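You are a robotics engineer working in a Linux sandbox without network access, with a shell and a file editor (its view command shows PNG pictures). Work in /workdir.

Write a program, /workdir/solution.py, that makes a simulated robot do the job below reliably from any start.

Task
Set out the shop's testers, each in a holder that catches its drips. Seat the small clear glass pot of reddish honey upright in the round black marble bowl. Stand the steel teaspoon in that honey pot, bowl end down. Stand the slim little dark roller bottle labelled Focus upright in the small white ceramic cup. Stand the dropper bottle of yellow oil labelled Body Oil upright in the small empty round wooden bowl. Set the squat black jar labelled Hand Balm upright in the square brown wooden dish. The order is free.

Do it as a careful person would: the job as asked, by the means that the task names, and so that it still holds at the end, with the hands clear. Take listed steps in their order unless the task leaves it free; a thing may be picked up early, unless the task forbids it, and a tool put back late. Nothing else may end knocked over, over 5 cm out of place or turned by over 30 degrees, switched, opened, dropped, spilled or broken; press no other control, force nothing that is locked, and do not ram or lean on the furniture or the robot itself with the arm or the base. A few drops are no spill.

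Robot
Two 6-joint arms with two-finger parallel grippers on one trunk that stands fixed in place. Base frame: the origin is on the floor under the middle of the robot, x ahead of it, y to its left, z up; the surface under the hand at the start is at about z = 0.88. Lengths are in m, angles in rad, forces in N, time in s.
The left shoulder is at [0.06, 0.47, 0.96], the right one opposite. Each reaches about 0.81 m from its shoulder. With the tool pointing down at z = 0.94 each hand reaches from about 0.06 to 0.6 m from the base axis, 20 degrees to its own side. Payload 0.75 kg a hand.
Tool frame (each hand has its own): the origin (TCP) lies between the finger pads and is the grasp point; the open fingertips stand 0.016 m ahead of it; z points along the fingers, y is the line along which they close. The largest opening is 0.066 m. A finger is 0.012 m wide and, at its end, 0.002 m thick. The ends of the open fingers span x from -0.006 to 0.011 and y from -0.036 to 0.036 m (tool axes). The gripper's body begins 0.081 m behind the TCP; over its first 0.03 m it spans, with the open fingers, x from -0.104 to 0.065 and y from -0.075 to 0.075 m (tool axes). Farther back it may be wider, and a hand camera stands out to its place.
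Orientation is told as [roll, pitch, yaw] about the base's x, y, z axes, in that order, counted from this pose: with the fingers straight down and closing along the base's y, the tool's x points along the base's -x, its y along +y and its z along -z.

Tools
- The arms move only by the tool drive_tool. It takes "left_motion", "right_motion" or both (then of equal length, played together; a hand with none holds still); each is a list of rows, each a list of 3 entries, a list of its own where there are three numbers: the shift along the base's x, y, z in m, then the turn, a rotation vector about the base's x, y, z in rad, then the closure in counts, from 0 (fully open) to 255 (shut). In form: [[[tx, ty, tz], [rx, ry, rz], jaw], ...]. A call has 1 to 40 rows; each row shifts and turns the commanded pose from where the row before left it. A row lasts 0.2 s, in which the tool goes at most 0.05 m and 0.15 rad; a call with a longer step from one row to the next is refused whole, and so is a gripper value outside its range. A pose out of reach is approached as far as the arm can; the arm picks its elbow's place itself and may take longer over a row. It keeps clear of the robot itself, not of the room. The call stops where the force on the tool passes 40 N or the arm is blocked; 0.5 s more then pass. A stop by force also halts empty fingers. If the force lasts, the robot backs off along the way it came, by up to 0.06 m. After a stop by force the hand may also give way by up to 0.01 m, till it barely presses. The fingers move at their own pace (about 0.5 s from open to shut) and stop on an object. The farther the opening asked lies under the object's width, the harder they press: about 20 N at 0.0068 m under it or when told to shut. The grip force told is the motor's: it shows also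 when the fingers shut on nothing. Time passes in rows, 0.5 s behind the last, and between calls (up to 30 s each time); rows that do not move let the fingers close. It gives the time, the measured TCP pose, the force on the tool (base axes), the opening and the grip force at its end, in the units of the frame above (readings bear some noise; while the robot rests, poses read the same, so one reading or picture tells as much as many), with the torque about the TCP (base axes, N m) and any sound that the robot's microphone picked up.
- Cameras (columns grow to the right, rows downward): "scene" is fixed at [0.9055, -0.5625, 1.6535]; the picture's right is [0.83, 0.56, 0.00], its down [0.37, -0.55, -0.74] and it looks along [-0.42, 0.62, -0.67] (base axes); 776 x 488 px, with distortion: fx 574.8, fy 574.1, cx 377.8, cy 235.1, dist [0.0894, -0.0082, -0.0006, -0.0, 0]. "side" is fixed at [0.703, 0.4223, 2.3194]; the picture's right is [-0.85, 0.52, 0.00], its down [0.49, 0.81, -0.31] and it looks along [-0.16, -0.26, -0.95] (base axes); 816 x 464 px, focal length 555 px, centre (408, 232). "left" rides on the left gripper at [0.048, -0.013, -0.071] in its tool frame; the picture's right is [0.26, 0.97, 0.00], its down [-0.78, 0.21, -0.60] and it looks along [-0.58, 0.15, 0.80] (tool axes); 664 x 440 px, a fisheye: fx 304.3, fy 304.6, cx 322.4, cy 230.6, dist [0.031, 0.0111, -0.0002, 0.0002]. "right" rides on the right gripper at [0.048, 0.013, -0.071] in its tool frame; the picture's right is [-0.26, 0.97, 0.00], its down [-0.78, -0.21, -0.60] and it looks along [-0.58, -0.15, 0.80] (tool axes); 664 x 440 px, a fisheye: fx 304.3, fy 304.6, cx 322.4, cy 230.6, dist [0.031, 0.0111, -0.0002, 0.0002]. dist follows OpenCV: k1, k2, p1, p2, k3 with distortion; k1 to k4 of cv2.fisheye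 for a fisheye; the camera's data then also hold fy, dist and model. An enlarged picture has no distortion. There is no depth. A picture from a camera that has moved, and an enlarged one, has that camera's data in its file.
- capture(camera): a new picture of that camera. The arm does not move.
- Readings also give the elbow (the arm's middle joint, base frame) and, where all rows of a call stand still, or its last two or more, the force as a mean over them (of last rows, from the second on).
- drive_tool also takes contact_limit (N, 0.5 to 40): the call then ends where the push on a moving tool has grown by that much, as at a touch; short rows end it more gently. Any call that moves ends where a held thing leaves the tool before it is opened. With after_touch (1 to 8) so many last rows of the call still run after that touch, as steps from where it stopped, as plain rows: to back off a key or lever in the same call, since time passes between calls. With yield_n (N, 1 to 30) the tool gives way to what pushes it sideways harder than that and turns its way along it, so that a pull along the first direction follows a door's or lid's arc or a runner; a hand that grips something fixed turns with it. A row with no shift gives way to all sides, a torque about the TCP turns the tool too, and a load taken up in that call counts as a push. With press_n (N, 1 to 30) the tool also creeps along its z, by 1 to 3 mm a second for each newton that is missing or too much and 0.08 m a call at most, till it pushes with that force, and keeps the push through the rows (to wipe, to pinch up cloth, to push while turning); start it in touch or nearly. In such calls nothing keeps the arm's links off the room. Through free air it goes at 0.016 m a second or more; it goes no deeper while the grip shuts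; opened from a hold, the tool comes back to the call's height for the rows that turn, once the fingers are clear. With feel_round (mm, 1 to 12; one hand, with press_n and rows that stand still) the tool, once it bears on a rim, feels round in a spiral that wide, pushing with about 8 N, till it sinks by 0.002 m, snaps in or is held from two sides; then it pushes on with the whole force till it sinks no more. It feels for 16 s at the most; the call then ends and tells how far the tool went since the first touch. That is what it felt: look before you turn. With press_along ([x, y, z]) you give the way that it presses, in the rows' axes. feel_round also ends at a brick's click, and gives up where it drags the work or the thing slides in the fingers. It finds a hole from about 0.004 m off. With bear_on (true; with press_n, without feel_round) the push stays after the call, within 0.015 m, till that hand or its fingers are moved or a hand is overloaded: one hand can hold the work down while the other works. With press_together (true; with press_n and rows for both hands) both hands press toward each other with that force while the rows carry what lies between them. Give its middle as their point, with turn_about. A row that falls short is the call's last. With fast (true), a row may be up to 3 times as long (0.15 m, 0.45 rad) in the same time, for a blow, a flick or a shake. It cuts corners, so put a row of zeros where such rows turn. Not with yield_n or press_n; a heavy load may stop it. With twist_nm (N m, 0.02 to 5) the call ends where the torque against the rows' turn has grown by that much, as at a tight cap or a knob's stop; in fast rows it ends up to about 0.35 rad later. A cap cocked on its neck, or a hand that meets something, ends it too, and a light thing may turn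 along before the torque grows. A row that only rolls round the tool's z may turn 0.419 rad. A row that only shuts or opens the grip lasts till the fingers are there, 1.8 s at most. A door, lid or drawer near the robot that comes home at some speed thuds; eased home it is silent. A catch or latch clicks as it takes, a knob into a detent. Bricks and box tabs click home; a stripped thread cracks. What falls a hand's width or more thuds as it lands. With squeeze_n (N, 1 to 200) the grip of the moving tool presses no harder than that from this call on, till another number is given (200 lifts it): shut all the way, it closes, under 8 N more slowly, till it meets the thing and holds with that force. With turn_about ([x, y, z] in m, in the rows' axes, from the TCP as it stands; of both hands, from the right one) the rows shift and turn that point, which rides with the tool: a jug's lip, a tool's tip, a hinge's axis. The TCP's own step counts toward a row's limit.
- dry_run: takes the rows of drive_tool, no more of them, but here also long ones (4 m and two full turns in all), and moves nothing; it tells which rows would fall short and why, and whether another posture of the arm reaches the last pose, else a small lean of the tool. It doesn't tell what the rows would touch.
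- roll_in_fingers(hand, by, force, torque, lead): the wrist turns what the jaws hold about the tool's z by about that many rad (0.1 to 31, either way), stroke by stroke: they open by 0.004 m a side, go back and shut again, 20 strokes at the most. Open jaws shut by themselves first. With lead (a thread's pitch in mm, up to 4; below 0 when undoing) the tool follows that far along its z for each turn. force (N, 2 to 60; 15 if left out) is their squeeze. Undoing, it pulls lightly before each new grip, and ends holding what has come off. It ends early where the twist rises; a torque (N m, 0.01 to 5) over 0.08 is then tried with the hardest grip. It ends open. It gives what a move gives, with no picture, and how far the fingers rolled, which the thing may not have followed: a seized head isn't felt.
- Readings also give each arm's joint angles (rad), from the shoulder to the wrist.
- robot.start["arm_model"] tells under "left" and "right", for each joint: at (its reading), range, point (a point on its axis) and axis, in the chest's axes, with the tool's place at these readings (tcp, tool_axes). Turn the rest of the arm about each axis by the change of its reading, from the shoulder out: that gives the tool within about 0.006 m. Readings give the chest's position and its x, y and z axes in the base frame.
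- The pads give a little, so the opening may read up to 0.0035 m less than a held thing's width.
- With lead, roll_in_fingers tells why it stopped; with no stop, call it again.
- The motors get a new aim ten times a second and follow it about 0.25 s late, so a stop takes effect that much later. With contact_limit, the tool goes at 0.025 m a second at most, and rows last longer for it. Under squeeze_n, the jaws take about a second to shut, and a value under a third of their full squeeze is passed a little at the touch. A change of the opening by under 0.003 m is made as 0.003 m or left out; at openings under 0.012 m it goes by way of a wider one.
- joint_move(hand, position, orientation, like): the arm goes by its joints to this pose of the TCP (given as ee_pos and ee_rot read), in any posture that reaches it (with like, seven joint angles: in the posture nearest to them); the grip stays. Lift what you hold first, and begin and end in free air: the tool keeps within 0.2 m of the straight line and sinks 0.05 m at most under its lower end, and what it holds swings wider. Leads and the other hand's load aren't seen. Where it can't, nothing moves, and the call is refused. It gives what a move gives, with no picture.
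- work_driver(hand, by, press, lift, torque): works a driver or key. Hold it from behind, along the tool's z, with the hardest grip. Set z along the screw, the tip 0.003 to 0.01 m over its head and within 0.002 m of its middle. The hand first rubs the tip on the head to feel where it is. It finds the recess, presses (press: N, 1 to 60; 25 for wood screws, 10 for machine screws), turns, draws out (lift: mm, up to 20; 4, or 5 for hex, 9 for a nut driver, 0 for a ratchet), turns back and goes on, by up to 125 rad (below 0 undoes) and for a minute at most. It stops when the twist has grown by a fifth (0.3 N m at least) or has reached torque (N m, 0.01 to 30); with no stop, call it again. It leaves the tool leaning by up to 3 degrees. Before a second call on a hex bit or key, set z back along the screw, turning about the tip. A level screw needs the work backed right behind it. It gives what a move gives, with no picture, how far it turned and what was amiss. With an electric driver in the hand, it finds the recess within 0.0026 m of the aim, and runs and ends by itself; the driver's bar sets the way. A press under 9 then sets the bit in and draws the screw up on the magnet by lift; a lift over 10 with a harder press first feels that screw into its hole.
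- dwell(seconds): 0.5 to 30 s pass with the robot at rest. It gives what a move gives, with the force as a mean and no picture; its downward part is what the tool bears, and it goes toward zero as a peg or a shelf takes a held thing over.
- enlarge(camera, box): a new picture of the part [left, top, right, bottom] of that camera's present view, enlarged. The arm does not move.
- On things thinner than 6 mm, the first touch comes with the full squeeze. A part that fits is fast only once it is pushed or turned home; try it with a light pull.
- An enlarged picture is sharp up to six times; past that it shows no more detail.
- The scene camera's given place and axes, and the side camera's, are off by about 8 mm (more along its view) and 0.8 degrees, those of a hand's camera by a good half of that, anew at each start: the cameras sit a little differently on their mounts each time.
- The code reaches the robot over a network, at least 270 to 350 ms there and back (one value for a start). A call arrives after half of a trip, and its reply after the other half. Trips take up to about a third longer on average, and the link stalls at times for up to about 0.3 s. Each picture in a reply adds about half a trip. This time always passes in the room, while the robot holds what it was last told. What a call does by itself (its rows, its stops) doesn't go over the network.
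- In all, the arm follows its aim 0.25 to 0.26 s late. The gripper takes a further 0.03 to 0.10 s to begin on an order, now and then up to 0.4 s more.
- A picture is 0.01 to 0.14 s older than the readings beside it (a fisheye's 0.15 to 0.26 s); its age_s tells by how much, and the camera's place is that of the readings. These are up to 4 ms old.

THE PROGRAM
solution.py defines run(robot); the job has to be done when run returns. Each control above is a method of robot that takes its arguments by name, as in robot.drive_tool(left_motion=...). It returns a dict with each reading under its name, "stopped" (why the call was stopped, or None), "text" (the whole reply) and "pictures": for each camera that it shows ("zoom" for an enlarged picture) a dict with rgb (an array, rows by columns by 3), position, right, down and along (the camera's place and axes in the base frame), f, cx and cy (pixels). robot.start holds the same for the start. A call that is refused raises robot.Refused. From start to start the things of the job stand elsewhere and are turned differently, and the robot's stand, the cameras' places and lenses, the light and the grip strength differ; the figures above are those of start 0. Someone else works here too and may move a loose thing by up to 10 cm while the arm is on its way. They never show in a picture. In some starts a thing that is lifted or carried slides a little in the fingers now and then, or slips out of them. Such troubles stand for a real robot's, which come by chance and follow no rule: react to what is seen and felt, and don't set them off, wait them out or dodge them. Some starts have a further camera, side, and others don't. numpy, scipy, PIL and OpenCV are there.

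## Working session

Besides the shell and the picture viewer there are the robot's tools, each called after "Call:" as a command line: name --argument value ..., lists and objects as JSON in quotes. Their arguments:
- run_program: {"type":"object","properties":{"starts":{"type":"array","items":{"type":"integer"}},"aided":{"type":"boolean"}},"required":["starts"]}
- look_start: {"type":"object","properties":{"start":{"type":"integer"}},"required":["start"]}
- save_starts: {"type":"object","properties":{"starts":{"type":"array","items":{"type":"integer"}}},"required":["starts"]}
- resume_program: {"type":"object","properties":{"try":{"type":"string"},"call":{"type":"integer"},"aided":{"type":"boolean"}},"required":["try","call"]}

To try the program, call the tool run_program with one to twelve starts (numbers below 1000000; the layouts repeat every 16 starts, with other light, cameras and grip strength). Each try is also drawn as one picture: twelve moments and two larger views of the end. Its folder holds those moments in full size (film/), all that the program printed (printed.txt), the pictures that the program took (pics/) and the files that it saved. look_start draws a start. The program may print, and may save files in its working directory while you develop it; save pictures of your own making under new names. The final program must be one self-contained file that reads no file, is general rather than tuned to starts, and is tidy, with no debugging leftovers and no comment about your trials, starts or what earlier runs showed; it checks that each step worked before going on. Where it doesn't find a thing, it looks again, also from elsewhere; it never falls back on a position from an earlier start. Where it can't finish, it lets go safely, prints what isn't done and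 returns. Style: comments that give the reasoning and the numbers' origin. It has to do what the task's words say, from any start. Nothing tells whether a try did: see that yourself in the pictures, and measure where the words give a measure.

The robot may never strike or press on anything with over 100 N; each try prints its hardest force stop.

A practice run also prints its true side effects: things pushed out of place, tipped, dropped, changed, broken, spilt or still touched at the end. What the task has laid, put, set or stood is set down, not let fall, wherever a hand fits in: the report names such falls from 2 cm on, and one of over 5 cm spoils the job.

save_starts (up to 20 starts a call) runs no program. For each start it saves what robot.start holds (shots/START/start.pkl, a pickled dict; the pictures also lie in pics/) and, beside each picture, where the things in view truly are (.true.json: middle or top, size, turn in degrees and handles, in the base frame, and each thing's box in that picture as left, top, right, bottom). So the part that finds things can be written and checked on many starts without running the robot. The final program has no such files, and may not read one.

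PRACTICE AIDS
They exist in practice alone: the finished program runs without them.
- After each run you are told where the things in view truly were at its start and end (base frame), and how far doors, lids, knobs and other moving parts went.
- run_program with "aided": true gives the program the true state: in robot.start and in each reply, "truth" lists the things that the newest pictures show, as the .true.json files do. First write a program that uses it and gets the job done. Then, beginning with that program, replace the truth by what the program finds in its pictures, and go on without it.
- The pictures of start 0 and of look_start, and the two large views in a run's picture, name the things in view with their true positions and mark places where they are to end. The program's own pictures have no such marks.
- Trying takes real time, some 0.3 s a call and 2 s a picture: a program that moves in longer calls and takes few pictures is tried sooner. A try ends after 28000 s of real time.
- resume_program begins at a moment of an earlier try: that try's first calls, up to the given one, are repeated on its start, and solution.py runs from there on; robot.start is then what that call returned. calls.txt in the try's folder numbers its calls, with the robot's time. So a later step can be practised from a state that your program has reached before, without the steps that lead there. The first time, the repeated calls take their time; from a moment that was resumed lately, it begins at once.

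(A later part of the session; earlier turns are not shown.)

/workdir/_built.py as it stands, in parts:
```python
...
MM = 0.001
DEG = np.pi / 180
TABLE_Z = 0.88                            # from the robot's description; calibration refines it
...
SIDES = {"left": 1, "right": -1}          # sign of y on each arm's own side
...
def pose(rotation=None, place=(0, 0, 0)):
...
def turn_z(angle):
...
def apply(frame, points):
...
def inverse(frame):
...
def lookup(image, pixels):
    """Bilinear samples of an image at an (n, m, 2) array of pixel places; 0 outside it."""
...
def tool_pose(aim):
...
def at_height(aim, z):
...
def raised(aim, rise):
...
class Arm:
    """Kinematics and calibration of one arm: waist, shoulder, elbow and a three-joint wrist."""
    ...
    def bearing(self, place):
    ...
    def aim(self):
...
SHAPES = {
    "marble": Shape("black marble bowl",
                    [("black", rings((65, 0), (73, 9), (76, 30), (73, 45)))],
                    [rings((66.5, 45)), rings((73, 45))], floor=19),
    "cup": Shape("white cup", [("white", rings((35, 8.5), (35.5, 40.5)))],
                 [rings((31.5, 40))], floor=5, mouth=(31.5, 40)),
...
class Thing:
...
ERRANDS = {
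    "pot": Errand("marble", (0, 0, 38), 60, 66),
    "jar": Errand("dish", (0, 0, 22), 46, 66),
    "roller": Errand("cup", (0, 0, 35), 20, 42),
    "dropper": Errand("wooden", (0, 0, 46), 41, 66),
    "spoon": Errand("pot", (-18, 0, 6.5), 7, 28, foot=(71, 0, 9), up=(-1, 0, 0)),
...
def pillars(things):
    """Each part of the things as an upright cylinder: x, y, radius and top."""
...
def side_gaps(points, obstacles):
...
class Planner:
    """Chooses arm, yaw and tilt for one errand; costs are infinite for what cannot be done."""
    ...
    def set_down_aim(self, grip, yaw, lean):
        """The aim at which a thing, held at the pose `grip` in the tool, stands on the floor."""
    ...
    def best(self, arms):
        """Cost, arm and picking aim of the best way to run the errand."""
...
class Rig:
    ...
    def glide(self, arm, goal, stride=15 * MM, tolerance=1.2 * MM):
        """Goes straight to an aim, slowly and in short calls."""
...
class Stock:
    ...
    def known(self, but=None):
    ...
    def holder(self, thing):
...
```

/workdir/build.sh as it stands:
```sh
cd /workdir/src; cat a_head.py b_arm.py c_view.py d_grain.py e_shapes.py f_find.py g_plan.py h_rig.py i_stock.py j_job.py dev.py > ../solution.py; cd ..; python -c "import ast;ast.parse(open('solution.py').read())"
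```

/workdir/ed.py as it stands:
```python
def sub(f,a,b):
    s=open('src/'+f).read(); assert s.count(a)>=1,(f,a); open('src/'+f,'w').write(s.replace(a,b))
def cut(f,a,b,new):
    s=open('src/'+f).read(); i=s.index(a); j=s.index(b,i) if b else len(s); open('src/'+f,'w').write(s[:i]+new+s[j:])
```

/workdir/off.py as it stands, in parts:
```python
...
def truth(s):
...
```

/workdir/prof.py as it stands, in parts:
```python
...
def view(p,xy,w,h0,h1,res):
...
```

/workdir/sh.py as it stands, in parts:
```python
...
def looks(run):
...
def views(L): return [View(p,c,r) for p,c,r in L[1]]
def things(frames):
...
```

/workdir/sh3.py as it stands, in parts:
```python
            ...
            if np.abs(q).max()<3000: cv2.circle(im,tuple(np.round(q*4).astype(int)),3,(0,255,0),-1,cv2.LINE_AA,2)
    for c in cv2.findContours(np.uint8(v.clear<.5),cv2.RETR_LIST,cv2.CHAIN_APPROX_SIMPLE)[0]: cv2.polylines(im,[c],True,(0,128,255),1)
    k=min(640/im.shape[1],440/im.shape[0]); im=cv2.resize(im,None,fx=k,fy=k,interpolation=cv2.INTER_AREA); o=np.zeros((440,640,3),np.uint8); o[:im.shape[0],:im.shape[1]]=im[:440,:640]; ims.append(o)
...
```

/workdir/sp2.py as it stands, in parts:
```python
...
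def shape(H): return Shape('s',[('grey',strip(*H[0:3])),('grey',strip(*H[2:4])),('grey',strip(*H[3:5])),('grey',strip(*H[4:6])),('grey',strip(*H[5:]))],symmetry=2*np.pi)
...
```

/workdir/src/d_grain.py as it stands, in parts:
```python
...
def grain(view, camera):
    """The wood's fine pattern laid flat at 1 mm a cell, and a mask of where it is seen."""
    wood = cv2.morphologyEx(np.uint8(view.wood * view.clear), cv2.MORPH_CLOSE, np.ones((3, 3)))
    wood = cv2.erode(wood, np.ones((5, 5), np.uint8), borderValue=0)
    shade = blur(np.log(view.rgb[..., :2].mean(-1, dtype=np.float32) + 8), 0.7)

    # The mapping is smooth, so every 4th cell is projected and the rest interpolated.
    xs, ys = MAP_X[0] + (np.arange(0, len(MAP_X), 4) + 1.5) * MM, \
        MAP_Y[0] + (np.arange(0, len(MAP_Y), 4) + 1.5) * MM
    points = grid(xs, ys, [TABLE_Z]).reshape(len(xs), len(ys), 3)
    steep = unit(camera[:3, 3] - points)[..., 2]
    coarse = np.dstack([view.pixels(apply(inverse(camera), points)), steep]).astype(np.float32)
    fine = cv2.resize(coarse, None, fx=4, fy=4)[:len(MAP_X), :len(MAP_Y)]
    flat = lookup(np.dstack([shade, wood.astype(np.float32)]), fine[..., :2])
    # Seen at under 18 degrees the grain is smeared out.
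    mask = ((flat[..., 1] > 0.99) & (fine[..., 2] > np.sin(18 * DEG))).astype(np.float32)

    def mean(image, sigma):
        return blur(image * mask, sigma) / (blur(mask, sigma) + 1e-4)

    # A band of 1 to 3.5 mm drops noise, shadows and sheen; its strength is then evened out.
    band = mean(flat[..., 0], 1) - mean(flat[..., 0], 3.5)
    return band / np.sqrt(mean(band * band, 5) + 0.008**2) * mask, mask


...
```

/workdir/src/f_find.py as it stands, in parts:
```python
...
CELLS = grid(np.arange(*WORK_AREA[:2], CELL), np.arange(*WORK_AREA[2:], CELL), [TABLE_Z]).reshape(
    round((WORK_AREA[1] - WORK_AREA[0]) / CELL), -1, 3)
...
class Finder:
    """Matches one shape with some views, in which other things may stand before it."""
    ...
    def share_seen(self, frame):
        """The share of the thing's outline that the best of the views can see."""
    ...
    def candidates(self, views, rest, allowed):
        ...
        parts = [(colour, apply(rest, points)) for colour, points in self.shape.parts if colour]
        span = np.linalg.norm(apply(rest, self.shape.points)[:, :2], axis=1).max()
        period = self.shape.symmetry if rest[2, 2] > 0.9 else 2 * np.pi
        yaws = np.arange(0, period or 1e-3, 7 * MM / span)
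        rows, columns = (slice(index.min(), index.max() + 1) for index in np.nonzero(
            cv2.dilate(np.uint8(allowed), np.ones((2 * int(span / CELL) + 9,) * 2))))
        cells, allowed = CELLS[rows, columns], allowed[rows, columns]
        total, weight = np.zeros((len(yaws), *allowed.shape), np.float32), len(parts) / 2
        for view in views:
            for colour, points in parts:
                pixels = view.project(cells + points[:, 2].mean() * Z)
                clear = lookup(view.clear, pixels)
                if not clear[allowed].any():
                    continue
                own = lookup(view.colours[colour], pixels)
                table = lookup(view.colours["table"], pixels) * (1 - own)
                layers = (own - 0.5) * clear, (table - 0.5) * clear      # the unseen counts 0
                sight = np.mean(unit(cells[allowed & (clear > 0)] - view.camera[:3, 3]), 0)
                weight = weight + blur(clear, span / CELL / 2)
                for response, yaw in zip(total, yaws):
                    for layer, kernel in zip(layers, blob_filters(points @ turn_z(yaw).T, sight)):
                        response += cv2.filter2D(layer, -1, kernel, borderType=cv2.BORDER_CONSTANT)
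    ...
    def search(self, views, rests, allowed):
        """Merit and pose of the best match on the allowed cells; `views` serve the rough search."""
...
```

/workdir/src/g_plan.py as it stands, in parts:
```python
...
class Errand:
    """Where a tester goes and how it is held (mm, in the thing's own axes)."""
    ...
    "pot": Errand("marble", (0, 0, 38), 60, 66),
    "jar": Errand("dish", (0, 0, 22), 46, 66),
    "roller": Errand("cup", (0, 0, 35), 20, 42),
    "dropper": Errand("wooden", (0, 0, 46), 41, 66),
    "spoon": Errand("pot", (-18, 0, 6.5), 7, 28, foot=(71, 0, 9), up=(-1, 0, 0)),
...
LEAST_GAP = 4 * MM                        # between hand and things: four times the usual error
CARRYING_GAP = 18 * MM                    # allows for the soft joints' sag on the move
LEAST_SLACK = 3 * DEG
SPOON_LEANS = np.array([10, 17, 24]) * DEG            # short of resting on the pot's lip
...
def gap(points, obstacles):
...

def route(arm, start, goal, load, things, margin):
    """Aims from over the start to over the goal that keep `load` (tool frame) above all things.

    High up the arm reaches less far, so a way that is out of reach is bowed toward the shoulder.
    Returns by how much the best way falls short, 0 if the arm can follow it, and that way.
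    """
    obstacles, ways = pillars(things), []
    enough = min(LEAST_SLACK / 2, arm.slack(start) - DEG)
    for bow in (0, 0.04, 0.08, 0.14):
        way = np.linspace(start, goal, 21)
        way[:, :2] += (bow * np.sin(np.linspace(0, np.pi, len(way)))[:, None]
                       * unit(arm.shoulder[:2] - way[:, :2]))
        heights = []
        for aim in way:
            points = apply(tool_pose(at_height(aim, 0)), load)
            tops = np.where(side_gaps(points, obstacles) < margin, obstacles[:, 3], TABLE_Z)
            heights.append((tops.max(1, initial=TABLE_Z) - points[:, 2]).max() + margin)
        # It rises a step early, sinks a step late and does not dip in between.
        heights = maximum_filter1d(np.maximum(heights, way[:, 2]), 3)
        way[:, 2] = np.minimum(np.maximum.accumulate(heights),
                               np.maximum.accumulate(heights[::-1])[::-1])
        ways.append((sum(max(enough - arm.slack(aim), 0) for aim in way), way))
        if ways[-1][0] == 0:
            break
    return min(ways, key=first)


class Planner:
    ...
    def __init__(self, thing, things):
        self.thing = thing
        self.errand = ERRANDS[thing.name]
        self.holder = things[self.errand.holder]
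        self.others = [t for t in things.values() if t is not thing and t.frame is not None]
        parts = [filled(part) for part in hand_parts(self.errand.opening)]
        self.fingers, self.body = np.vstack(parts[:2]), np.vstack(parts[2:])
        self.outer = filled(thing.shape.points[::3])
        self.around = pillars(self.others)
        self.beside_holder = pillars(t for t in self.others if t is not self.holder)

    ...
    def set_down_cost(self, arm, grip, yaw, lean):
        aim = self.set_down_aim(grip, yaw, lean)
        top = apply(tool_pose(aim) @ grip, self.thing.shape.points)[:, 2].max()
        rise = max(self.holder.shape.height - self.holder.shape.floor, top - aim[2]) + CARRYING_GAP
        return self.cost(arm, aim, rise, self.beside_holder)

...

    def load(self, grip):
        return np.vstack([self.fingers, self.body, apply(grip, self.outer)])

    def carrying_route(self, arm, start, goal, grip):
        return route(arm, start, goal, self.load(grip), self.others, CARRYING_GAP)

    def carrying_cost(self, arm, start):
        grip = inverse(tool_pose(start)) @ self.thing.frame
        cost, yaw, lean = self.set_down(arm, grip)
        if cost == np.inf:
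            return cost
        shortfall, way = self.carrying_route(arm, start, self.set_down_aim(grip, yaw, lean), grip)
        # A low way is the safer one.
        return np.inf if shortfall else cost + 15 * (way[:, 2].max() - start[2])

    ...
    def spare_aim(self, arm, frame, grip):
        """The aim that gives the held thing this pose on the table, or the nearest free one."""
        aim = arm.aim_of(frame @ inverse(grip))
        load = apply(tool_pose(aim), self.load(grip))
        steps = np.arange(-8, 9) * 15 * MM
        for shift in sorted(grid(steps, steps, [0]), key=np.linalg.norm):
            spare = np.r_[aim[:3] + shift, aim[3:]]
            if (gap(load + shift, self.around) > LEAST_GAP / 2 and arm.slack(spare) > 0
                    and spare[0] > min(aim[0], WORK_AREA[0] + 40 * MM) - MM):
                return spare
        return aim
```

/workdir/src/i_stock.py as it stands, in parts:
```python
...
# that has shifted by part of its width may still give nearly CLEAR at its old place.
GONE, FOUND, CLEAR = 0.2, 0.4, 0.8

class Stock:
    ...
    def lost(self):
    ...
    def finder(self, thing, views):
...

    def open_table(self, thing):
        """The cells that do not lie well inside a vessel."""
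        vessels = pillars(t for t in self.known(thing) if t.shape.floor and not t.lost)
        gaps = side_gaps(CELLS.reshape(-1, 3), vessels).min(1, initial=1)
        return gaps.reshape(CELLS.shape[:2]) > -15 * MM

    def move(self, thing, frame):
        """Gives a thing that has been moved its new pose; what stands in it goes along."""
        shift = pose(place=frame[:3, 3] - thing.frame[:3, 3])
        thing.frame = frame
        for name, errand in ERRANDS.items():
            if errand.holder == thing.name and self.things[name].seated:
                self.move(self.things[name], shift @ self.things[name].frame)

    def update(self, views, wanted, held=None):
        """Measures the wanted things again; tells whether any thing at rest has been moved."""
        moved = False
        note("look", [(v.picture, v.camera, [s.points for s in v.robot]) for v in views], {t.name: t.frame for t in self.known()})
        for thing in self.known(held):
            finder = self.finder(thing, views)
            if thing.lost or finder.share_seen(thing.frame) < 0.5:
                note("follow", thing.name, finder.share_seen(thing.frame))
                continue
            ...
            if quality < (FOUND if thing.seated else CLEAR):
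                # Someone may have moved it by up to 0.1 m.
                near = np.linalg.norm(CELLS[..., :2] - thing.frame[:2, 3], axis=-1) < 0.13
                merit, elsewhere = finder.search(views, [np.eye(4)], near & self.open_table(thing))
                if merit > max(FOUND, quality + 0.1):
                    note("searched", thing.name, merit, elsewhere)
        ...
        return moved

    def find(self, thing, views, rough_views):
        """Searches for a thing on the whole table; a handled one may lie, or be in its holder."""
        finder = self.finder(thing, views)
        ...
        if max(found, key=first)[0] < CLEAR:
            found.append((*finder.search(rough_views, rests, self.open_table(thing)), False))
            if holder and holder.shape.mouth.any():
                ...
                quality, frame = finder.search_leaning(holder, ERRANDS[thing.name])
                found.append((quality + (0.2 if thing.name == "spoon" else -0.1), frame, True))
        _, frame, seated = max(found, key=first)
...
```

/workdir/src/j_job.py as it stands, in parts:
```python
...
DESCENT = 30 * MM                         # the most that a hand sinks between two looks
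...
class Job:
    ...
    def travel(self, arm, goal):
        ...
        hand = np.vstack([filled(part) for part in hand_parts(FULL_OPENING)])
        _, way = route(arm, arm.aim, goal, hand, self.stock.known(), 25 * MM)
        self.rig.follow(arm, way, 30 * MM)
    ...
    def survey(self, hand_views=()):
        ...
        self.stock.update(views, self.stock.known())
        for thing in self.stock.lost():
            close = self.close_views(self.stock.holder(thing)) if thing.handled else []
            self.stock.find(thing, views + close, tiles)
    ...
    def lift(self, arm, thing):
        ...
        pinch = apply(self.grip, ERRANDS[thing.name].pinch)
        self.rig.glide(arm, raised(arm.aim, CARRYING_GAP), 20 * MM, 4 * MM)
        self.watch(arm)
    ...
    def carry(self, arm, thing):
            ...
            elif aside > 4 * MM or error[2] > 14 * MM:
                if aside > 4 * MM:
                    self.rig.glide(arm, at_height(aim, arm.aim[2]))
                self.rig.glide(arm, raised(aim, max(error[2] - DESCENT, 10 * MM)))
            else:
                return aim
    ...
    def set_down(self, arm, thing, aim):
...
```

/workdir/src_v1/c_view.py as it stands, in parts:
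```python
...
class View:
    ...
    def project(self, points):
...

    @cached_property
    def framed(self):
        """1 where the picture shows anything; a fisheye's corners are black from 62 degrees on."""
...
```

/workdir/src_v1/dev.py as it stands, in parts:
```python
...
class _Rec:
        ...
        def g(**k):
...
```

View /workdir/v/sh.png

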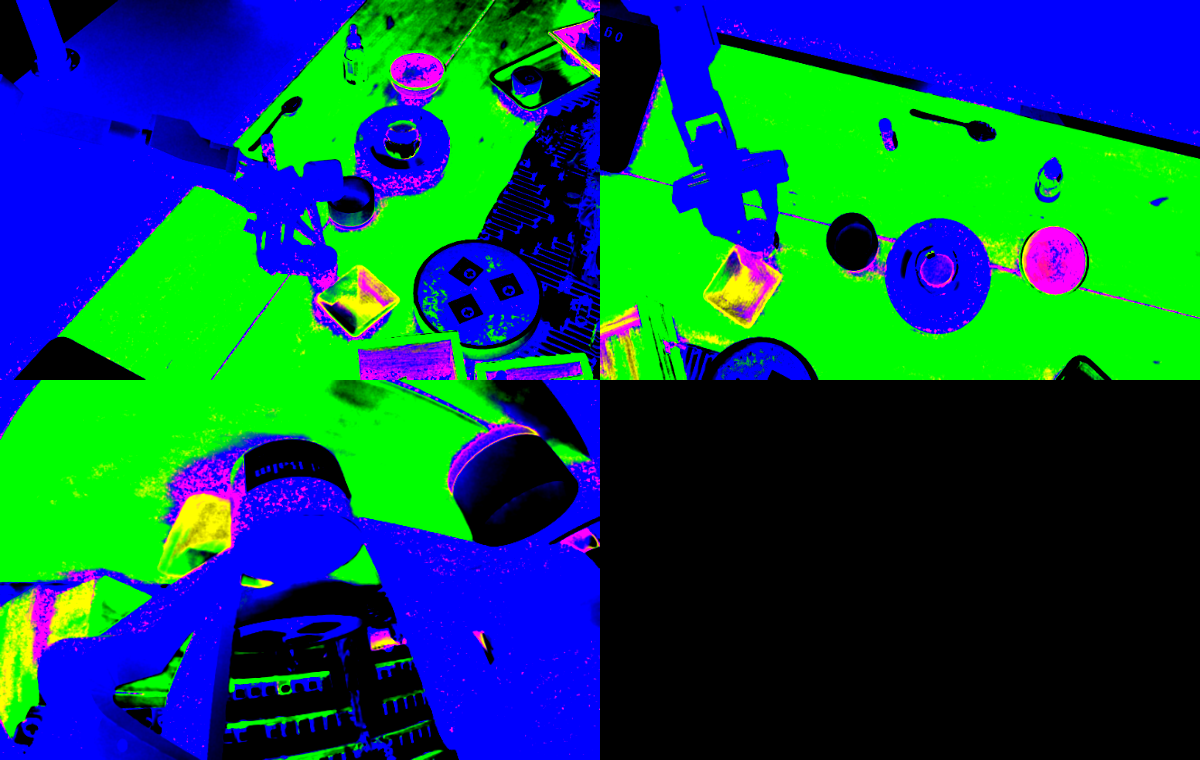

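```bash
cd /workdir && python - <<'E'
from ed import *
# carrying clearance
sub('g_plan.py',"CARRYING_GAP = 18 * MM                    # allows for the soft joints' sag on the move\n",
"MOVING_GAP = 14 * MM                      # the soft joints stray by half of this on the move\nSLIDE = 21 * MM                           # a held thing may suddenly hang lower by 15 to 20 mm\n")
sub('g_plan.py','''def route(arm, start, goal, load, things, margin):
    """Aims from over the start to over the goal that keep `load` (tool frame) above all things.
''','''def route(arm, start, goal, things, margin, hand, load=np.empty((0, 3))):
    """Aims from over the start to over the goal that keep hand and load (tool frame) clear.
''')
sub('g_plan.py','''            points = apply(tool_pose(at_height(aim, 0)), load)
''','''            tool = tool_pose(at_height(aim, 0))
            points = np.vstack([apply(tool, hand), apply(tool, load) - SLIDE * Z])
''')
cut('g_plan.py','    def load(self','    def carrying_cost','''    def carrying_route(self, arm, start, goal, grip):
        return route(arm, start, goal, self.others, MOVING_GAP, self.hand, apply(grip, self.outer))

''')
sub('g_plan.py','''        self.outer =''','''        self.hand = np.vstack(parts)
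        self.outer =''')
sub('g_plan.py','''        load = apply(tool_pose(aim), self.load(grip))''','''        points = apply(tool_pose(aim), np.vstack([self.hand, apply(grip, self.outer)]))''')
sub('g_plan.py','gap(load + shift','gap(points + shift')
sub('g_plan.py','''        rise = max(self.holder.shape.height - self.holder.shape.floor, top - aim[2]) + CARRYING_GAP''','''        depth = self.holder.shape.height - self.holder.shape.floor
        rise = max(depth + SLIDE, top - aim[2]) + MOVING_GAP''')
sub('g_plan.py','"jar": Errand("dish", (0, 0, 22)','"jar": Errand("dish", (0, 0, 19)')
sub('g_plan.py','"dropper": Errand("wooden", (0, 0, 46)','"dropper": Errand("wooden", (0, 0, 40)')
sub('j_job.py','route(arm, arm.aim, goal, hand, self.stock.known(), 25 * MM)','route(arm, arm.aim, goal, self.stock.known(), 25 * MM, hand)')
sub('j_job.py','self.rig.glide(arm, raised(arm.aim, CARRYING_GAP), 20 * MM, 4 * MM)','self.rig.glide(arm, raised(arm.aim, SLIDE + MOVING_GAP), 20 * MM, np.inf)')
sub('j_job.py','''                if aside > 4 * MM:
                    self.rig.glide(arm, at_height(aim, arm.aim[2]))
                self.rig.glide(arm, raised(aim, max(error[2] - DESCENT, 10 * MM)))''','''                if aside > 4 * MM:
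                    self.rig.glide(arm, raised(aim, max(error[2], 10 * MM)))
                # No push makes up for a shortfall here: the thing may have slid onto the floor.
                self.rig.glide(arm, raised(aim, max(error[2] - DESCENT, 10 * MM)), tolerance=np.inf)''')
# search
sub('f_find.py','''        for view in views:
            for colour, points in parts:
                pixels = view.project(cells + points[:, 2].mean() * Z)
                clear = lookup(view.clear, pixels)
''','''        for view in views:
            mask = view.without(other.points for other in self.others)
            for colour, points in parts:
                pixels = view.project(cells + points[:, 2].mean() * Z)
                clear = lookup(mask, pixels)
''')
cut('c_view.py','    @cached_property\n    def clear','    @cached_property\n    def tone','''    def without(self, bodies):
        """1 where the picture shows anything but the robot and these convex bodies."""
        mask = self.framed.copy()
        for points in [*(piece.points for piece in self.robot), *bodies]:
            pixels = np.clip(self.project(points), -5000, 5000).astype(np.int32)
            cv2.fillConvexPoly(mask, cv2.convexHull(pixels), 0)
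        return mask

''')
sub('d_grain.py','view.wood * view.clear','view.wood * view.without([])')
E
sed -i 's/v.clear<.5/v.without([])<.5/' sh3.py
cat > t20.py <<'E'
from sh import *
np.set_printoptions(precision=3,suppress=True,linewidth=170)
rng=np.random.default_rng(0); R=[]
for run in sys.argv[2:]:
    LL=looks(run)
    for L in LL[10::3]:
        V=views(L); T=things(L[2]); held=[m[2] for m in L[3] if m[1]=='in hand']
        if len(V)!=3 or any(m[1]=='find' for m in L[3]): continue
        for n,t in T.items():
            if n in held or t.frame[2,3]>TABLE_Z+3*MM or (n=='spoon' and rng.random()<.6): continue
            for tag,VV in (('3',V),('2',V[:2])):
                F=Finder(t.shape,VV,[x for k,x in T.items() if k!=n])
                if F.share_seen(t.frame)<.5: continue
                a=rng.uniform(0,7); near=np.linalg.norm(CELLS[...,:2]-t.frame[:2,3]-.07*np.array([np.cos(a),np.sin(a)]),axis=-1)<.13
                res=[]
                for rv in (VV,VV[1:],VV[:1]):
                    m,f=F.search(rv,[np.eye(4)],near); res.append((m,f is not None and np.linalg.norm(f[:2,3]-t.frame[:2,3])<8*MM))
                R.append((run,L[0],n,tag,res))
pickle.dump(R,open(sys.argv[1],'wb'))
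E
cat > t21.py <<'E'
import pickle,numpy as np
R=pickle.load(open('/tmp/r1','rb'))+pickle.load(open('/tmp/r2','rb'))
for tag in '32':
  for n in sorted({r[2] for r in R}):
    A=[r[4] for r in R if r[2]==n and r[3]==tag]; ok=np.array([[m>.4 and g for m,g in a] for a in A]); bad=np.array([[m>.4 and not g for m,g in a] for a in A])
    print(tag,n,len(A),'miss all/fixed/hand/either',(~ok).sum(0),(~(ok[:,1]|ok[:,2])).sum(),'false',bad.sum(0),'min merit',min(max(m*g for m,g in a) for a in A).__round__(2))
E
time (OMP_NUM_THREADS=1 python t20.py /tmp/r1 007_start8 > /tmp/a1 & OMP_NUM_THREADS=1 python t20.py /tmp/r2 007_start9 > /tmp/a2; wait; cat /tmp/a1 /tmp/a2); python t21.py; python t19.py 2>&1 | head -3
```

```text
3 cup 34 miss all/fixed/hand/either [0 0 7] 0 false [0 0 0] min merit 0.57
3 dish 34 miss all/fixed/hand/either [ 2  2 27] 2 false [1 1 0] min merit 0.0
3 dropper 19 miss all/fixed/hand/either [ 0  0 17] 0 false [0 0 0] min merit 0.67
3 jar 18 miss all/fixed/hand/either [ 0  0 12] 0 false [0 0 0] min merit 0.65
3 marble 34 miss all/fixed/hand/either [0 0 7] 0 false [0 0 0] min merit 0.79
3 pot 4 miss all/fixed/hand/either [0 0 0] 0 false [0 0 0] min merit 0.49
3 roller 16 miss all/fixed/hand/either [0 0 6] 0 false [0 0 0] min merit 0.79
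3 spoon 14 miss all/fixed/hand/either [0 0 9] 0 false [0 0 0] min merit 0.85
3 wooden 34 miss all/fixed/hand/either [ 0  0 21] 0 false [0 0 0] min merit 0.45
2 cup 34 miss all/fixed/hand/either [ 3  7 10] 4 false [0 0 0] min merit 0.0
2 dish 34 miss all/fixed/hand/either [ 7  4 27] 4 false [1 0 1] min merit 0.0
2 dropper 19 miss all/fixed/hand/either [ 0  0 16] 0 false [0 0 0] min merit 0.63
2 jar 18 miss all/fixed/hand/either [ 0  0 10] 0 false [0 0 0] min merit 0.62
2 marble 34 miss all/fixed/hand/either [0 0 9] 0 false [0 0 0] min merit 0.59
2 pot 4 miss all/fixed/hand/either [0 0 0] 0 false [0 0 0] min merit 0.46
2 roller 15 miss all/fixed/hand/either [0 0 6] 0 false [0 0 0] min merit 0.75
2 spoon 13 miss all/fixed/hand/either [0 0 8] 0 false [0 0 0] min merit 0.69
2 wooden 32 miss all/fixed/hand/either [ 7  7 20] 7 false [0 0 0] min merit 0.23
[ WARN:0@0.993] global loadsave.cpp:1063 imwrite_ Unsupported depth image for selected encoder is fallbacked to CV_8U.
[array([ 0.426, -0.23 ]), array([ 0.49 , -0.086]), array([ 0.582, -0.226]), array([ 0.554, -0.218]), array([ 0.464, -0.332])]
[array([ 0.49 , -0.086]), array([ 0.582, -0.224]), array([ 0.42, -0.23]), array([ 0.472, -0.332])]
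real	2m21.604s
user	4m29.856s
sys	0m0.895s
```

```bash
cd /workdir && python - <<'E'
from ed import *
sub('i_stock.py','GONE, FOUND, CLEAR = 0.2, 0.4, 0.8','GONE, FOUND, CLEAR = 0.2, 0.35, 0.8\nNEAR = 0.13                               # someone may move a thing by up to 0.1 m')
sub('i_stock.py','(0.2 if thing.name','(0.15 if thing.name')
cut('i_stock.py','    def open_table','    def move(self','''    def places(self, thing, radius):
        """The cells within a radius of a thing's last known place, but not inside a vessel."""
        vessels = pillars(t for t in self.known(thing) if t.shape.floor and not t.lost)
        cells = CELLS.reshape(-1, 3)
        allowed = side_gaps(cells, vessels).min(1, initial=1) > -15 * MM
        if thing.frame is not None:
            allowed &= np.linalg.norm(cells[:, :2] - thing.frame[:2, 3], axis=1) < radius
        return allowed.reshape(CELLS.shape[:2])

''')
cut('i_stock.py','                # Someone may have moved it','                if merit > max','''                merit, elsewhere = finder.search(views, [np.eye(4)], self.places(thing, NEAR))
''')
sub('i_stock.py','''    def find(self, thing, views, rough_views):
        """Searches for a thing on the whole table; a handled one may lie, or be in its holder."""''','''    def find(self, thing, views, rough_views, radius=NEAR):
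        """Searches for a thing; one that has been handled may lie, or be in its holder."""''')
sub('i_stock.py','self.open_table(thing)), False))','self.places(thing, radius)), False))')
sub('j_job.py','''            for thing in self.stock.lost():
                self.stock.find(thing, views, views)''','''            for thing in self.stock.lost():
                self.stock.find(thing, views, views, np.inf)''')
E
cat > t12.py <<'E'
from off import *
S=load(); globals().update({k:v for k,v in S.__dict__.items() if k[0]!='_'})
np.set_printoptions(precision=2,suppress=True,linewidth=160)
for s in map(int,sys.argv[1:]):
    start=pickle.load(open(f'shots/{s}/start.pkl','rb')); arms=[Arm(k,start) for k in SIDES]; T=truth(s)
    things={n:Thing(n) for n in SHAPES}
    for n,t in things.items(): t.frame=pose(turn_z(T[n][1]),[*T[n][0],TABLE_Z])
    t0=time.time(); o=f'{s:2d}'
    for n in ERRANDS:
        P=Planner(things[n],things); c,arm,aim=P.best(arms)
        if arm is None: o+=f' | {n} NONE'
        else:
            grip=inverse(tool_pose(aim))@things[n].frame; m,yaw,lean=P.set_down(arm,grip); g=P.set_down_aim(grip,yaw,lean); way=P.carrying_route(arm,aim,g,grip)[1]
            h=way[:,2].max()
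            o+=f' | {n[:3]} {c:.1f} {arm.side[0]} y{(aim[3]-arm.bearing(aim))/DEG:.0f}>{(g[3]-arm.bearing(g))/DEG:.0f} t{aim[4]/DEG:.0f}>{g[4]/DEG:.0f}'+(f' h{(h-aim[2])/MM:.0f} sl{min(map(arm.slack,way))/DEG:.0f}' if n=='spoon' else '')
        H=things[ERRANDS[n].holder]; things[n].frame=H.frame@pose(place=[0,0,H.shape.floor])
    print(o,round(time.time()-t0))
E
(OMP_NUM_THREADS=1 python t12.py 0 1 2 3 4 5 6 7 > /tmp/a1 & OMP_NUM_THREADS=1 python t12.py 8 9 10 11 12 13 14 15 > /tmp/a2; wait; cat /tmp/a1 /tmp/a2)
```

```text
 0 | pot 4.9 l y30>0 t30>30 | jar 3.3 r y0>0 t30>30 | rol 4.4 r y0>0 t30>30 | dro 3.7 l y0>0 t30>30 | spo 8.3 r y-143>15 t-20>60 h201 sl3 3
 1 | pot 5.7 l y30>0 t40>40 | jar 5.3 r y50>-0 t20>20 | rol 5.9 r y0>0 t40>40 | dro 4.0 l y0>0 t30>30 | spo 7.8 l y149>0 t-20>53 h198 sl5 3
 2 | pot 5.1 r y0>0 t35>35 | jar 2.9 r y0>0 t30>30 | rol 4.7 r y30>0 t30>30 | dro 3.8 l y0>0 t30>30 | spo 7.8 r y-60>-0 t-15>51 h194 sl10 3
 3 | pot 5.4 r y0>0 t35>35 | jar 3.1 r y0>-0 t30>30 | rol 4.4 r y20>0 t30>30 | dro 4.0 l y0>0 t30>30 | spo 7.9 r y-71>-14 t-10>56 h194 sl11 3
 4 | pot 5.7 l y50>0 t30>30 | jar 3.2 r y0>0 t30>30 | rol 3.9 r y0>-0 t30>30 | dro 4.3 l y0>-0 t20>20 | spo 7.6 r y8>15 t-5>68 h198 sl11 4
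 5 | pot 5.9 l y90>0 t30>30 | jar 3.2 r y0>0 t30>30 | rol 4.0 r y0>0 t30>30 | dro 3.7 l y0>-0 t30>30 | spo 7.7 l y-16>-29 t5>71 h194 sl12 4
 6 | pot 5.5 r y0>0 t40>40 | jar 3.0 r y0>-0 t30>30 | rol 3.9 r y0>0 t30>30 | dro 3.7 l y0>0 t30>30 | spo 7.6 l y152>0 t-20>53 h198 sl12 3
 7 | pot 5.8 l y70>0 t30>30 | jar 3.3 r y0>0 t30>30 | rol 4.0 r y0>0 t30>30 | dro 3.6 l y0>0 t30>30 | spo 8.1 r y-162>15 t-15>65 h201 sl11 3
 8 | pot 5.5 l y20>0 t30>30 | jar 3.5 r y0>0 t30>30 | rol 4.3 r y0>0 t30>30 | dro 3.8 l y0>0 t30>30 | spo 7.6 l y-29>29 t5>71 h194 sl17 4
 9 | pot 5.6 l y70>0 t30>30 | jar 3.1 r y0>-0 t30>30 | rol 4.3 r y0>0 t30>30 | dro 3.7 l y0>0 t30>30 | spo 7.7 l y-116>0 t-20>46 h194 sl12 4
10 | pot 5.6 l y60>0 t30>30 | jar 3.4 r y0>-0 t30>30 | rol 4.7 r y-20>-0 t30>30 | dro 3.6 l y0>-0 t30>30 | spo 7.5 r y6>165 t15>-58 h198 sl9 3
11 | pot 5.2 r y0>0 t40>40 | jar 3.2 r y0>0 t30>30 | rol 3.9 r y0>0 t30>30 | dro 4.1 l y0>0 t30>30 | spo 7.9 r y125>0 t-20>53 h198 sl2 3
12 | pot 6.3 l y60>0 t40>40 | jar 3.6 r y0>0 t30>30 | rol 4.8 r y0>0 t30>30 | dro 3.9 l y0>0 t30>30 | spo 7.9 l y-7>-165 t25>-55 h201 sl5 3
13 | pot 5.2 r y0>0 t40>40 | jar 3.3 r y0>0 t30>30 | rol 4.9 r y0>0 t30>30 | dro 3.7 l y0>0 t30>30 | spo 6.9 r y27>0 t-20>53 h198 sl12 4
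14 | pot 5.3 l y0>0 t35>35 | jar 3.7 r y40>0 t30>30 | rol 4.4 r y-20>0 t30>30 | dro 3.8 l y0>-0 t30>30 | spo 7.0 r y17>-14 t-10>56 h194 sl13 3
15 | pot 5.1 r y0>0 t35>35 | jar 3.0 r y0>-0 t30>30 | rol 4.4 r y20>0 t30>30 | dro 4.3 l y0>0 t30>30 | spo 7.4 r y-34>-14 t-10>56 h194 sl13 3
```

```bash
cd /workdir && sh build.sh && python -c "import solution" && cat > sm.py <<'E'
import pickle,sys,glob,numpy as np
np.set_printoptions(precision=0,suppress=True,linewidth=200)
for d in sorted(glob.glob(f'runs/{sys.argv[1]}*/log.pkl')):
    start,calls,notes=pickle.load(open(d,'rb')); print(d.split('/')[1],'side' in start['pictures'],end=' '); first=True
    for ix,n in enumerate(notes):
        k=n[1]
        if k=='shots': print('shots',n[2],end=' ')
        if k=='plan': first=False; print(f'\n  {n[0]} {n[2][:3]} {str(n[4])[0]}',end='')
        if k=='gripped': print(f' {n[3]*1e3:.1f}',end='')
        if k=='in hand':
            s=np.linalg.norm(n[5])*1e3; r=np.degrees(n[6]); print(f' q{n[4]*100:.0f}'+(f'(@{n[0]} o{n[3]*1e3:.1f} s{s:.0f} r{r:.0f})' if s>4 or abs(r)>2.5 else ''),end='')
        if k=='searched': print(f' [{n[0]} moved {n[2]} {n[3]:.2f}]',end='')
        if k=='find': print(f' {n[2][:3]}{n[3][0]*100:.0f}' if first else f' F{n[2][:3]}{n[3]}{"" if n[4] else "LOOSE"}',end='')
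        if k=='trouble': print(f' !!{n[0]} {n[2][:90]}',end='')
        if k=='sink' and not (notes[ix+2][1]=='sink'): print(f' sink {n[2]*1e3:.1f}',end='')
    E=np.array([np.abs(n[4]-n[3])[:3] for n in notes if n[1]=='drive' and n[0]>36])*1e3
    print('\n  max err',E.max(0),'trim fails',sum(n[1]=='trim' and not n[2] for n in notes),'max trim',round(max(np.linalg.norm(n[3]) for n in notes if n[1]=='trim')*1e3,1))
E
python sm.py 007
```

```text
007_start8 True shots 10  mar89 cup104 woo74 dis65 pot59 jar108 dro78 rol106 spo108
  36 pot l 60.7 q63 q56 q68 sink 3.7 Fpot[0.75, 0.16]
  104 jar r 46.2 q90 q90(@157 o47.1 s16 r0) !!157 the wooden dish is not to be seen q90 q96 sink 0.3 Fdis[0.62]LOOSE Fjar[0.02, 1.16]LOOSE
  193 rol r 17.9 q86 q69 q81 q77 sink -0.6 Frol[0.84]
  260 dro l 40.1 q85 q91 q93 q96 sink 1.2 Fdro[1.0]
  333 jar r 45.6 q90 q88 q90 sink 1.0 Fjar[1.05]
  403 spo l 6.6 q73 q30 q25 q30 q21 sink -5.0 Fspo[0.4, 0.61]
  max err [ 4.  5. 10.] trim fails 5 max trim 2.8
007_start9 True shots 10  mar91 cup118 woo76 dis74 pot51 jar108 dro80 rol108 spo96
  36 pot l 60.2 q63 q65 q66 sink 1.1 Fpot[0.76, 0.16]
  100 jar r 45.6 q93 q93 q93 sink 0.5 Fjar[1.13]
  171 rol r 17.9 q98 q78 q71 q64 sink -0.6 Frol[0.88]
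  237 dro l 40.0 q68 q93 q98 q97 sink -0.4 Fdro[1.02]
  316 spo l 6.4 q84 q38 q27 q41 q37 sink -7.7 Fspo[0.47, 0.53]
  max err [4. 4. 8.] trim fails 0 max trim 2.9
```

Call:
run_program --starts '[11,12,14,15,16,17]'

```text
start 11: the program ran to its end; ended at 657 s after 430 calls; force stops 0; side effects: none; picture: runs/008_start11/film.png
truly, at the start (base frame, m): glass honey pot middle [0.358, 0.005, 0.914], turned -68.0 degrees; black marble bowl top [0.55, -0.05, 0.899], turned -90.0 degrees; roller bottle middle [0.38, -0.17, 0.909], turned -90.0 degrees; cup top [0.475, -0.177, 0.885], turned -8.0 degrees; dropper bottle middle [0.39, 0.08, 0.923], turned -90.0 degrees; small bowl top [0.476, 0.212, 0.887], turned 40.0 degrees; hand balm jar middle [0.36, -0.28, 0.899], turned -90.0 degrees; square wooden dish top [0.471, -0.327, 0.886], turned 116.0 degrees; teaspoon middle [0.392, -0.084, 0.887], turned -4.0 degrees; honey pot top [0.358, 0.005, 0.885], turned -68.0 degrees; carved pedestal tray middle [0.861, 0.191, 0.984], turned -120.0 degrees; dropper cap middle [0.39, 0.08, 0.944], turned -90.0 degrees; small black cap middle [0.38, -0.17, 0.94], turned -90.0 degrees; salve jar lid middle [0.36, -0.28, 0.915], turned -90.0 degrees; white ceramic cup middle [0.475, -0.177, 0.9], turned -8.0 degrees; square wooden dish middle [0.471, -0.327, 0.89], turned 116.0 degrees
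truly, at the end (base frame, m): glass honey pot middle [0.549, -0.05, 0.933], turned -86.0 degrees; black marble bowl top [0.55, -0.05, 0.899], turned -90.0 degrees; roller bottle middle [0.475, -0.177, 0.914], turned -98.0 degrees; cup top [0.475, -0.177, 0.885], turned -8.0 degrees; dropper bottle middle [0.476, 0.213, 0.93], turned -72.0 degrees; small bowl top [0.476, 0.212, 0.887], turned 40.0 degrees; hand balm jar middle [0.471, -0.327, 0.905], turned -103.0 degrees; square wooden dish top [0.471, -0.327, 0.886], turned 116.0 degrees; teaspoon middle [0.564, -0.035, 0.959], turned -139.0 degrees; honey pot top [0.549, -0.05, 0.904], turned -86.0 degrees; carved pedestal tray middle [0.861, 0.191, 0.984], turned -120.0 degrees; dropper cap middle [0.476, 0.213, 0.951], turned -72.0 degrees; small black cap middle [0.475, -0.177, 0.945], turned -98.0 degrees; white ceramic cup middle [0.475, -0.177, 0.9], turned -8.0 degrees; small wooden bowl middle [0.476, 0.212, 0.901], turned 40.0 degrees; salve jar lid middle [0.471, -0.327, 0.921], turned -103.0 degrees
All five testers stand in their holders.

start 12: the program ran to its end; ended at 786 s after 452 calls; force stops 0; side effects: none; picture: runs/008_start12/film.png
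truly, at the start (base frame, m): glass honey pot middle [0.373, 0.049, 0.914], turned 64.0 degrees; black marble bowl top [0.544, 0.034, 0.899], turned 160.0 degrees; roller bottle middle [0.38, -0.12, 0.909], turned -90.0 degrees; cup top [0.566, -0.128, 0.885], turned -180.0 degrees; dropper bottle middle [0.39, 0.13, 0.923], turned -90.0 degrees; small bowl top [0.504, 0.289, 0.887], turned -139.0 degrees; hand balm jar middle [0.36, -0.23, 0.899], turned -90.0 degrees; square wooden dish top [0.56, -0.291, 0.886], turned -91.0 degrees; teaspoon middle [0.318, -0.082, 0.887], turned -72.0 degrees; honey pot top [0.373, 0.049, 0.885], turned 64.0 degrees; carved pedestal tray middle [0.861, 0.241, 0.984], turned -120.0 degrees; dropper cap middle [0.39, 0.13, 0.944], turned -90.0 degrees; small black cap middle [0.38, -0.12, 0.94], turned -90.0 degrees; salve jar lid middle [0.36, -0.23, 0.915], turned -90.0 degrees; black marble bowl middle [0.544, 0.034, 0.902], turned 160.0 degrees; white ceramic cup middle [0.566, -0.128, 0.9], turned -180.0 degrees
truly, at the end (base frame, m): glass honey pot middle [0.544, 0.034, 0.933], turned 15.0 degrees; black marble bowl top [0.544, 0.034, 0.899], turned 160.0 degrees; roller bottle middle [0.562, -0.127, 0.914], turned -81.0 degrees; cup top [0.562, -0.128, 0.885], turned -179.0 degrees; dropper bottle middle [0.505, 0.289, 0.93], turned -66.0 degrees; small bowl top [0.504, 0.289, 0.887], turned -139.0 degrees; hand balm jar middle [0.56, -0.291, 0.905], turned -109.0 degrees; square wooden dish top [0.56, -0.293, 0.886], turned -92.0 degrees; teaspoon middle [0.561, 0.046, 0.959], turned -146.0 degrees; honey pot top [0.544, 0.034, 0.904], turned 15.0 degrees; carved pedestal tray middle [0.861, 0.241, 0.984], turned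 -120.0 degrees; dropper cap middle [0.505, 0.289, 0.951], turned -66.0 degrees
Looking again: something has been moved.
All five testers stand in their holders.

start 14: the program ran to its end; ended at 961 s after 577 calls; force stops 0; side effects: none; picture: runs/008_start14/film.png
truly, at the start (base frame, m): glass honey pot middle [0.36, -0.036, 0.914], turned 90.0 degrees; black marble bowl top [0.493, 0.007, 0.899], turned 95.0 degrees; roller bottle middle [0.33, -0.12, 0.909], turned -90.0 degrees; cup top [0.405, -0.153, 0.885], turned -38.0 degrees; dropper bottle middle [0.34, 0.13, 0.923], turned -90.0 degrees; small bowl top [0.468, 0.225, 0.887], turned 3.0 degrees; hand balm jar middle [0.31, -0.23, 0.899], turned -90.0 degrees; square wooden dish top [0.317, -0.332, 0.886], turned -129.0 degrees; teaspoon middle [0.268, -0.064, 0.887], turned -100.0 degrees; honey pot top [0.36, -0.036, 0.885], turned 90.0 degrees; carved pedestal tray middle [0.811, 0.241, 0.984], turned -120.0 degrees; dropper cap middle [0.34, 0.13, 0.944], turned -90.0 degrees; salve jar lid middle [0.31, -0.23, 0.915], turned -90.0 degrees; small black cap middle [0.33, -0.12, 0.94], turned -90.0 degrees; white ceramic cup middle [0.405, -0.153, 0.9], turned -38.0 degrees; square wooden dish middle [0.317, -0.332, 0.89], turned -129.0 degrees
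truly, at the end (base frame, m): glass honey pot middle [0.487, 0.005, 0.933], turned 100.0 degrees; black marble bowl top [0.493, 0.007, 0.899], turned 95.0 degrees; roller bottle middle [0.405, -0.152, 0.914], turned -91.0 degrees; cup top [0.405, -0.153, 0.885], turned -38.0 degrees; dropper bottle middle [0.467, 0.226, 0.93], turned -71.0 degrees; small bowl top [0.468, 0.225, 0.887], turned 2.0 degrees; hand balm jar middle [0.317, -0.332, 0.905], turned -146.0 degrees; square wooden dish top [0.317, -0.332, 0.886], turned -129.0 degrees; teaspoon middle [0.505, 0.016, 0.959], turned -150.0 degrees; honey pot top [0.487, 0.005, 0.904], turned 100.0 degrees; carved pedestal tray middle [0.811, 0.241, 0.984], turned -120.0 degrees; salve jar lid middle [0.317, -0.332, 0.921], turned -146.0 degrees; square wooden dish middle [0.317, -0.332, 0.89], turned -129.0 degrees; small black cap middle [0.405, -0.152, 0.945], turned -91.0 degrees; white ceramic cup middle [0.405, -0.153, 0.9], turned -38.0 degrees; dropper cap middle [0.467, 0.226, 0.951], turned -71.0 degrees
Looking again: the honey pot is not to be seen.
Looking again: there is no way to take the Hand Balm jar.
Looking again: this grip cannot set the Focus roller down.
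All five testers stand in their holders.

start 15: the program ran to its end; ended at 1290 s after 680 calls; force stops 0; side effects: salve tipped; square dish was pushed out of place; salve is still touched; salve/cap is still touched; square dish is still touched; square dish was dropped, not set down; picture: runs/008_start15/film.png
truly, at the start (base frame, m): glass honey pot middle [0.343, -0.001, 0.914], turned -123.0 degrees; black marble bowl top [0.557, -0.068, 0.899], turned -83.0 degrees; roller bottle middle [0.38, -0.17, 0.909], turned -90.0 degrees; cup top [0.465, -0.218, 0.885], turned -5.0 degrees; dropper bottle middle [0.39, 0.08, 0.923], turned -90.0 degrees; small bowl top [0.514, 0.135, 0.887], turned 124.0 degrees; hand balm jar middle [0.36, -0.28, 0.899], turned -90.0 degrees; square wooden dish top [0.418, -0.426, 0.886], turned -159.0 degrees; teaspoon middle [0.36, -0.116, 0.887], turned -166.0 degrees; honey pot top [0.343, -0.001, 0.885], turned -123.0 degrees; carved pedestal tray middle [0.861, 0.191, 0.984], turned -120.0 degrees; dropper cap middle [0.39, 0.08, 0.944], turned -90.0 degrees; salve jar lid middle [0.36, -0.28, 0.915], turned -90.0 degrees; small black cap middle [0.38, -0.17, 0.94], turned -90.0 degrees; white ceramic cup middle [0.465, -0.218, 0.9], turned -5.0 degrees; square wooden dish middle [0.418, -0.426, 0.89], turned -159.0 degrees
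truly, at the end (base frame, m): glass honey pot middle [0.558, -0.068, 0.933], turned -144.0 degrees; black marble bowl top [0.557, -0.068, 0.899], turned -83.0 degrees; roller bottle middle [0.465, -0.218, 0.914], turned -111.0 degrees; cup top [0.464, -0.219, 0.885], turned -4.0 degrees; dropper bottle middle [0.514, 0.134, 0.93], turned -77.0 degrees; small bowl top [0.514, 0.135, 0.887], turned 124.0 degrees; hand balm jar middle [0.141, -0.115, 0.856], turned -13.0 degrees; square wooden dish top [0.118, -0.228, 0.839], turned -76.0 degrees; teaspoon middle [0.579, -0.065, 0.959], turned -171.0 degrees; honey pot top [0.558, -0.068, 0.904], turned -144.0 degrees; carved pedestal tray middle [0.861, 0.191, 0.984], turned -120.0 degrees; salve jar lid middle [0.138, -0.13, 0.856], turned -13.0 degrees; square wooden dish middle [0.118, -0.228, 0.843], turned -76.0 degrees; small black cap middle [0.465, -0.218, 0.945], turned -111.0 degrees; white ceramic cup middle [0.464, -0.219, 0.9], turned -4.0 degrees; dropper cap middle [0.514, 0.134, 0.951], turned -77.0 degrees
Looking again: the Hand Balm jar is not to be seen.
Looking again: the Hand Balm jar is not to be seen.
Looking again: the Hand Balm jar is not to be seen.
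Looking again: the Hand Balm jar is not to be seen.
Looking again: the right hand was stopped: stopped in row 4 (right hand): the held thing left the tool; the commanded pose is now the measured one.
Not done: the Hand Balm jar is not seen standing in the wooden dish.

start 16: the program ran to its end; ended at 1651 s after 822 calls; force stops 0; side effects: none; picture: runs/008_start16/film.png
truly, at the start (base frame, m): glass honey pot middle [0.294, 0.081, 0.914], turned 113.0 degrees; black marble bowl top [0.483, 0.052, 0.899], turned -2.0 degrees; roller bottle middle [0.33, -0.07, 0.909], turned -90.0 degrees; cup top [0.508, -0.086, 0.885], turned 55.0 degrees; dropper bottle middle [0.34, 0.18, 0.923], turned -90.0 degrees; small bowl top [0.465, 0.222, 0.887], turned -2.0 degrees; hand balm jar middle [0.31, -0.18, 0.899], turned -90.0 degrees; square wooden dish top [0.45, -0.262, 0.886], turned 95.0 degrees; teaspoon middle [0.37, -0.016, 0.887], turned 92.0 degrees; honey pot top [0.294, 0.081, 0.885], turned 113.0 degrees; carved pedestal tray middle [0.811, 0.291, 0.984], turned -120.0 degrees; dropper cap middle [0.34, 0.18, 0.944], turned -90.0 degrees; small black cap middle [0.33, -0.07, 0.94], turned -90.0 degrees; salve jar lid middle [0.31, -0.18, 0.915], turned -90.0 degrees; black marble bowl middle [0.483, 0.052, 0.902], turned -2.0 degrees; small wooden bowl middle [0.465, 0.222, 0.901], turned -2.0 degrees
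truly, at the end (base frame, m): glass honey pot middle [0.485, 0.048, 0.933], turned 83.0 degrees; black marble bowl top [0.483, 0.052, 0.899], turned -2.0 degrees; roller bottle middle [0.507, -0.085, 0.914], turned -109.0 degrees; cup top [0.508, -0.086, 0.885], turned 55.0 degrees; dropper bottle middle [0.465, 0.221, 0.93], turned -76.0 degrees; small bowl top [0.465, 0.222, 0.887], turned -1.0 degrees; hand balm jar middle [0.31, -0.18, 0.899], turned -90.0 degrees; square wooden dish top [0.45, -0.262, 0.886], turned 95.0 degrees; teaspoon middle [0.413, 0.008, 0.923], turned -151.0 degrees; honey pot top [0.485, 0.048, 0.904], turned 83.0 degrees; carved pedestal tray middle [0.811, 0.291, 0.984], turned -120.0 degrees; salve jar lid middle [0.31, -0.18, 0.915], turned -90.0 degrees; dropper cap middle [0.465, 0.221, 0.951], turned -76.0 degrees; square wooden dish middle [0.45, -0.262, 0.89], turned 95.0 degrees; small wooden bowl middle [0.465, 0.222, 0.901], turned -1.0 degrees; small black cap middle [0.507, -0.085, 0.945], turned -109.0 degrees
truly, parts that move: kitchen scale tare button slides from 0 (shut) to 2 (open) mm: -0 at the start, -0 to -0 on the way, -0 at the end
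Looking again: the left hand was stopped: stopped in row 5 (left hand): the held thing left the tool; the commanded pose is now the measured one.
Looking again: something has been moved.
Looking again: something has been moved.
Looking again: something has been moved.
Looking again: something has been moved.
Looking again: something has been moved.
Looking again: something has been moved.
Looking again: the teaspoon has slid in the fingers.
Looking again: the teaspoon is not to be seen.
Looking again: the teaspoon is not to be seen.
Looking again: the teaspoon is not to be seen.
Not done: the Hand Balm jar is not seen standing in the wooden dish.
Not done: the teaspoon is not seen standing in the honey pot.

start 17: the program ran to its end; ended at 662 s after 424 calls; force stops 0; side effects: none; picture: runs/008_start17/film.png
truly, at the start (base frame, m): glass honey pot middle [0.413, 0.142, 0.914], turned 8.0 degrees; black marble bowl top [0.612, 0.137, 0.899], turned -161.0 degrees; roller bottle middle [0.43, -0.02, 0.909], turned -90.0 degrees; cup top [0.574, -0.057, 0.885], turned 36.0 degrees; dropper bottle middle [0.44, 0.23, 0.923], turned -90.0 degrees; small bowl top [0.56, 0.323, 0.887], turned -18.0 degrees; hand balm jar middle [0.41, -0.13, 0.899], turned -90.0 degrees; square wooden dish top [0.424, -0.221, 0.886], turned -29.0 degrees; teaspoon middle [0.367, -0.01, 0.887], turned -87.0 degrees; honey pot top [0.413, 0.142, 0.885], turned 8.0 degrees; carved pedestal tray middle [0.911, 0.341, 0.984], turned -120.0 degrees; small black cap middle [0.43, -0.02, 0.94], turned -90.0 degrees; salve jar lid middle [0.41, -0.13, 0.915], turned -90.0 degrees; dropper cap middle [0.44, 0.23, 0.944], turned -90.0 degrees; square wooden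 dish middle [0.424, -0.221, 0.89], turned -29.0 degrees; white ceramic cup middle [0.574, -0.057, 0.9], turned 36.0 degrees
truly, at the end (base frame, m): glass honey pot middle [0.612, 0.138, 0.933], turned -10.0 degrees; black marble bowl top [0.612, 0.137, 0.899], turned -161.0 degrees; roller bottle middle [0.575, -0.056, 0.914], turned -91.0 degrees; cup top [0.574, -0.057, 0.885], turned 36.0 degrees; dropper bottle middle [0.561, 0.322, 0.93], turned -75.0 degrees; small bowl top [0.56, 0.323, 0.887], turned -18.0 degrees; hand balm jar middle [0.424, -0.22, 0.905], turned -149.0 degrees; square wooden dish top [0.424, -0.22, 0.886], turned -28.0 degrees; teaspoon middle [0.629, 0.126, 0.959], turned 147.0 degrees; honey pot top [0.612, 0.138, 0.904], turned -10.0 degrees; carved pedestal tray middle [0.911, 0.341, 0.984], turned -120.0 degrees; salve jar lid middle [0.424, -0.22, 0.921], turned -149.0 degrees; square wooden dish middle [0.424, -0.22, 0.89], turned -28.0 degrees
truly, parts that move: kitchen scale tare button slides from 0 (shut) to 2 (open) mm: -0 at the start, -0 to -0 on the way, -0 at the end
All five testers stand in their holders.
```

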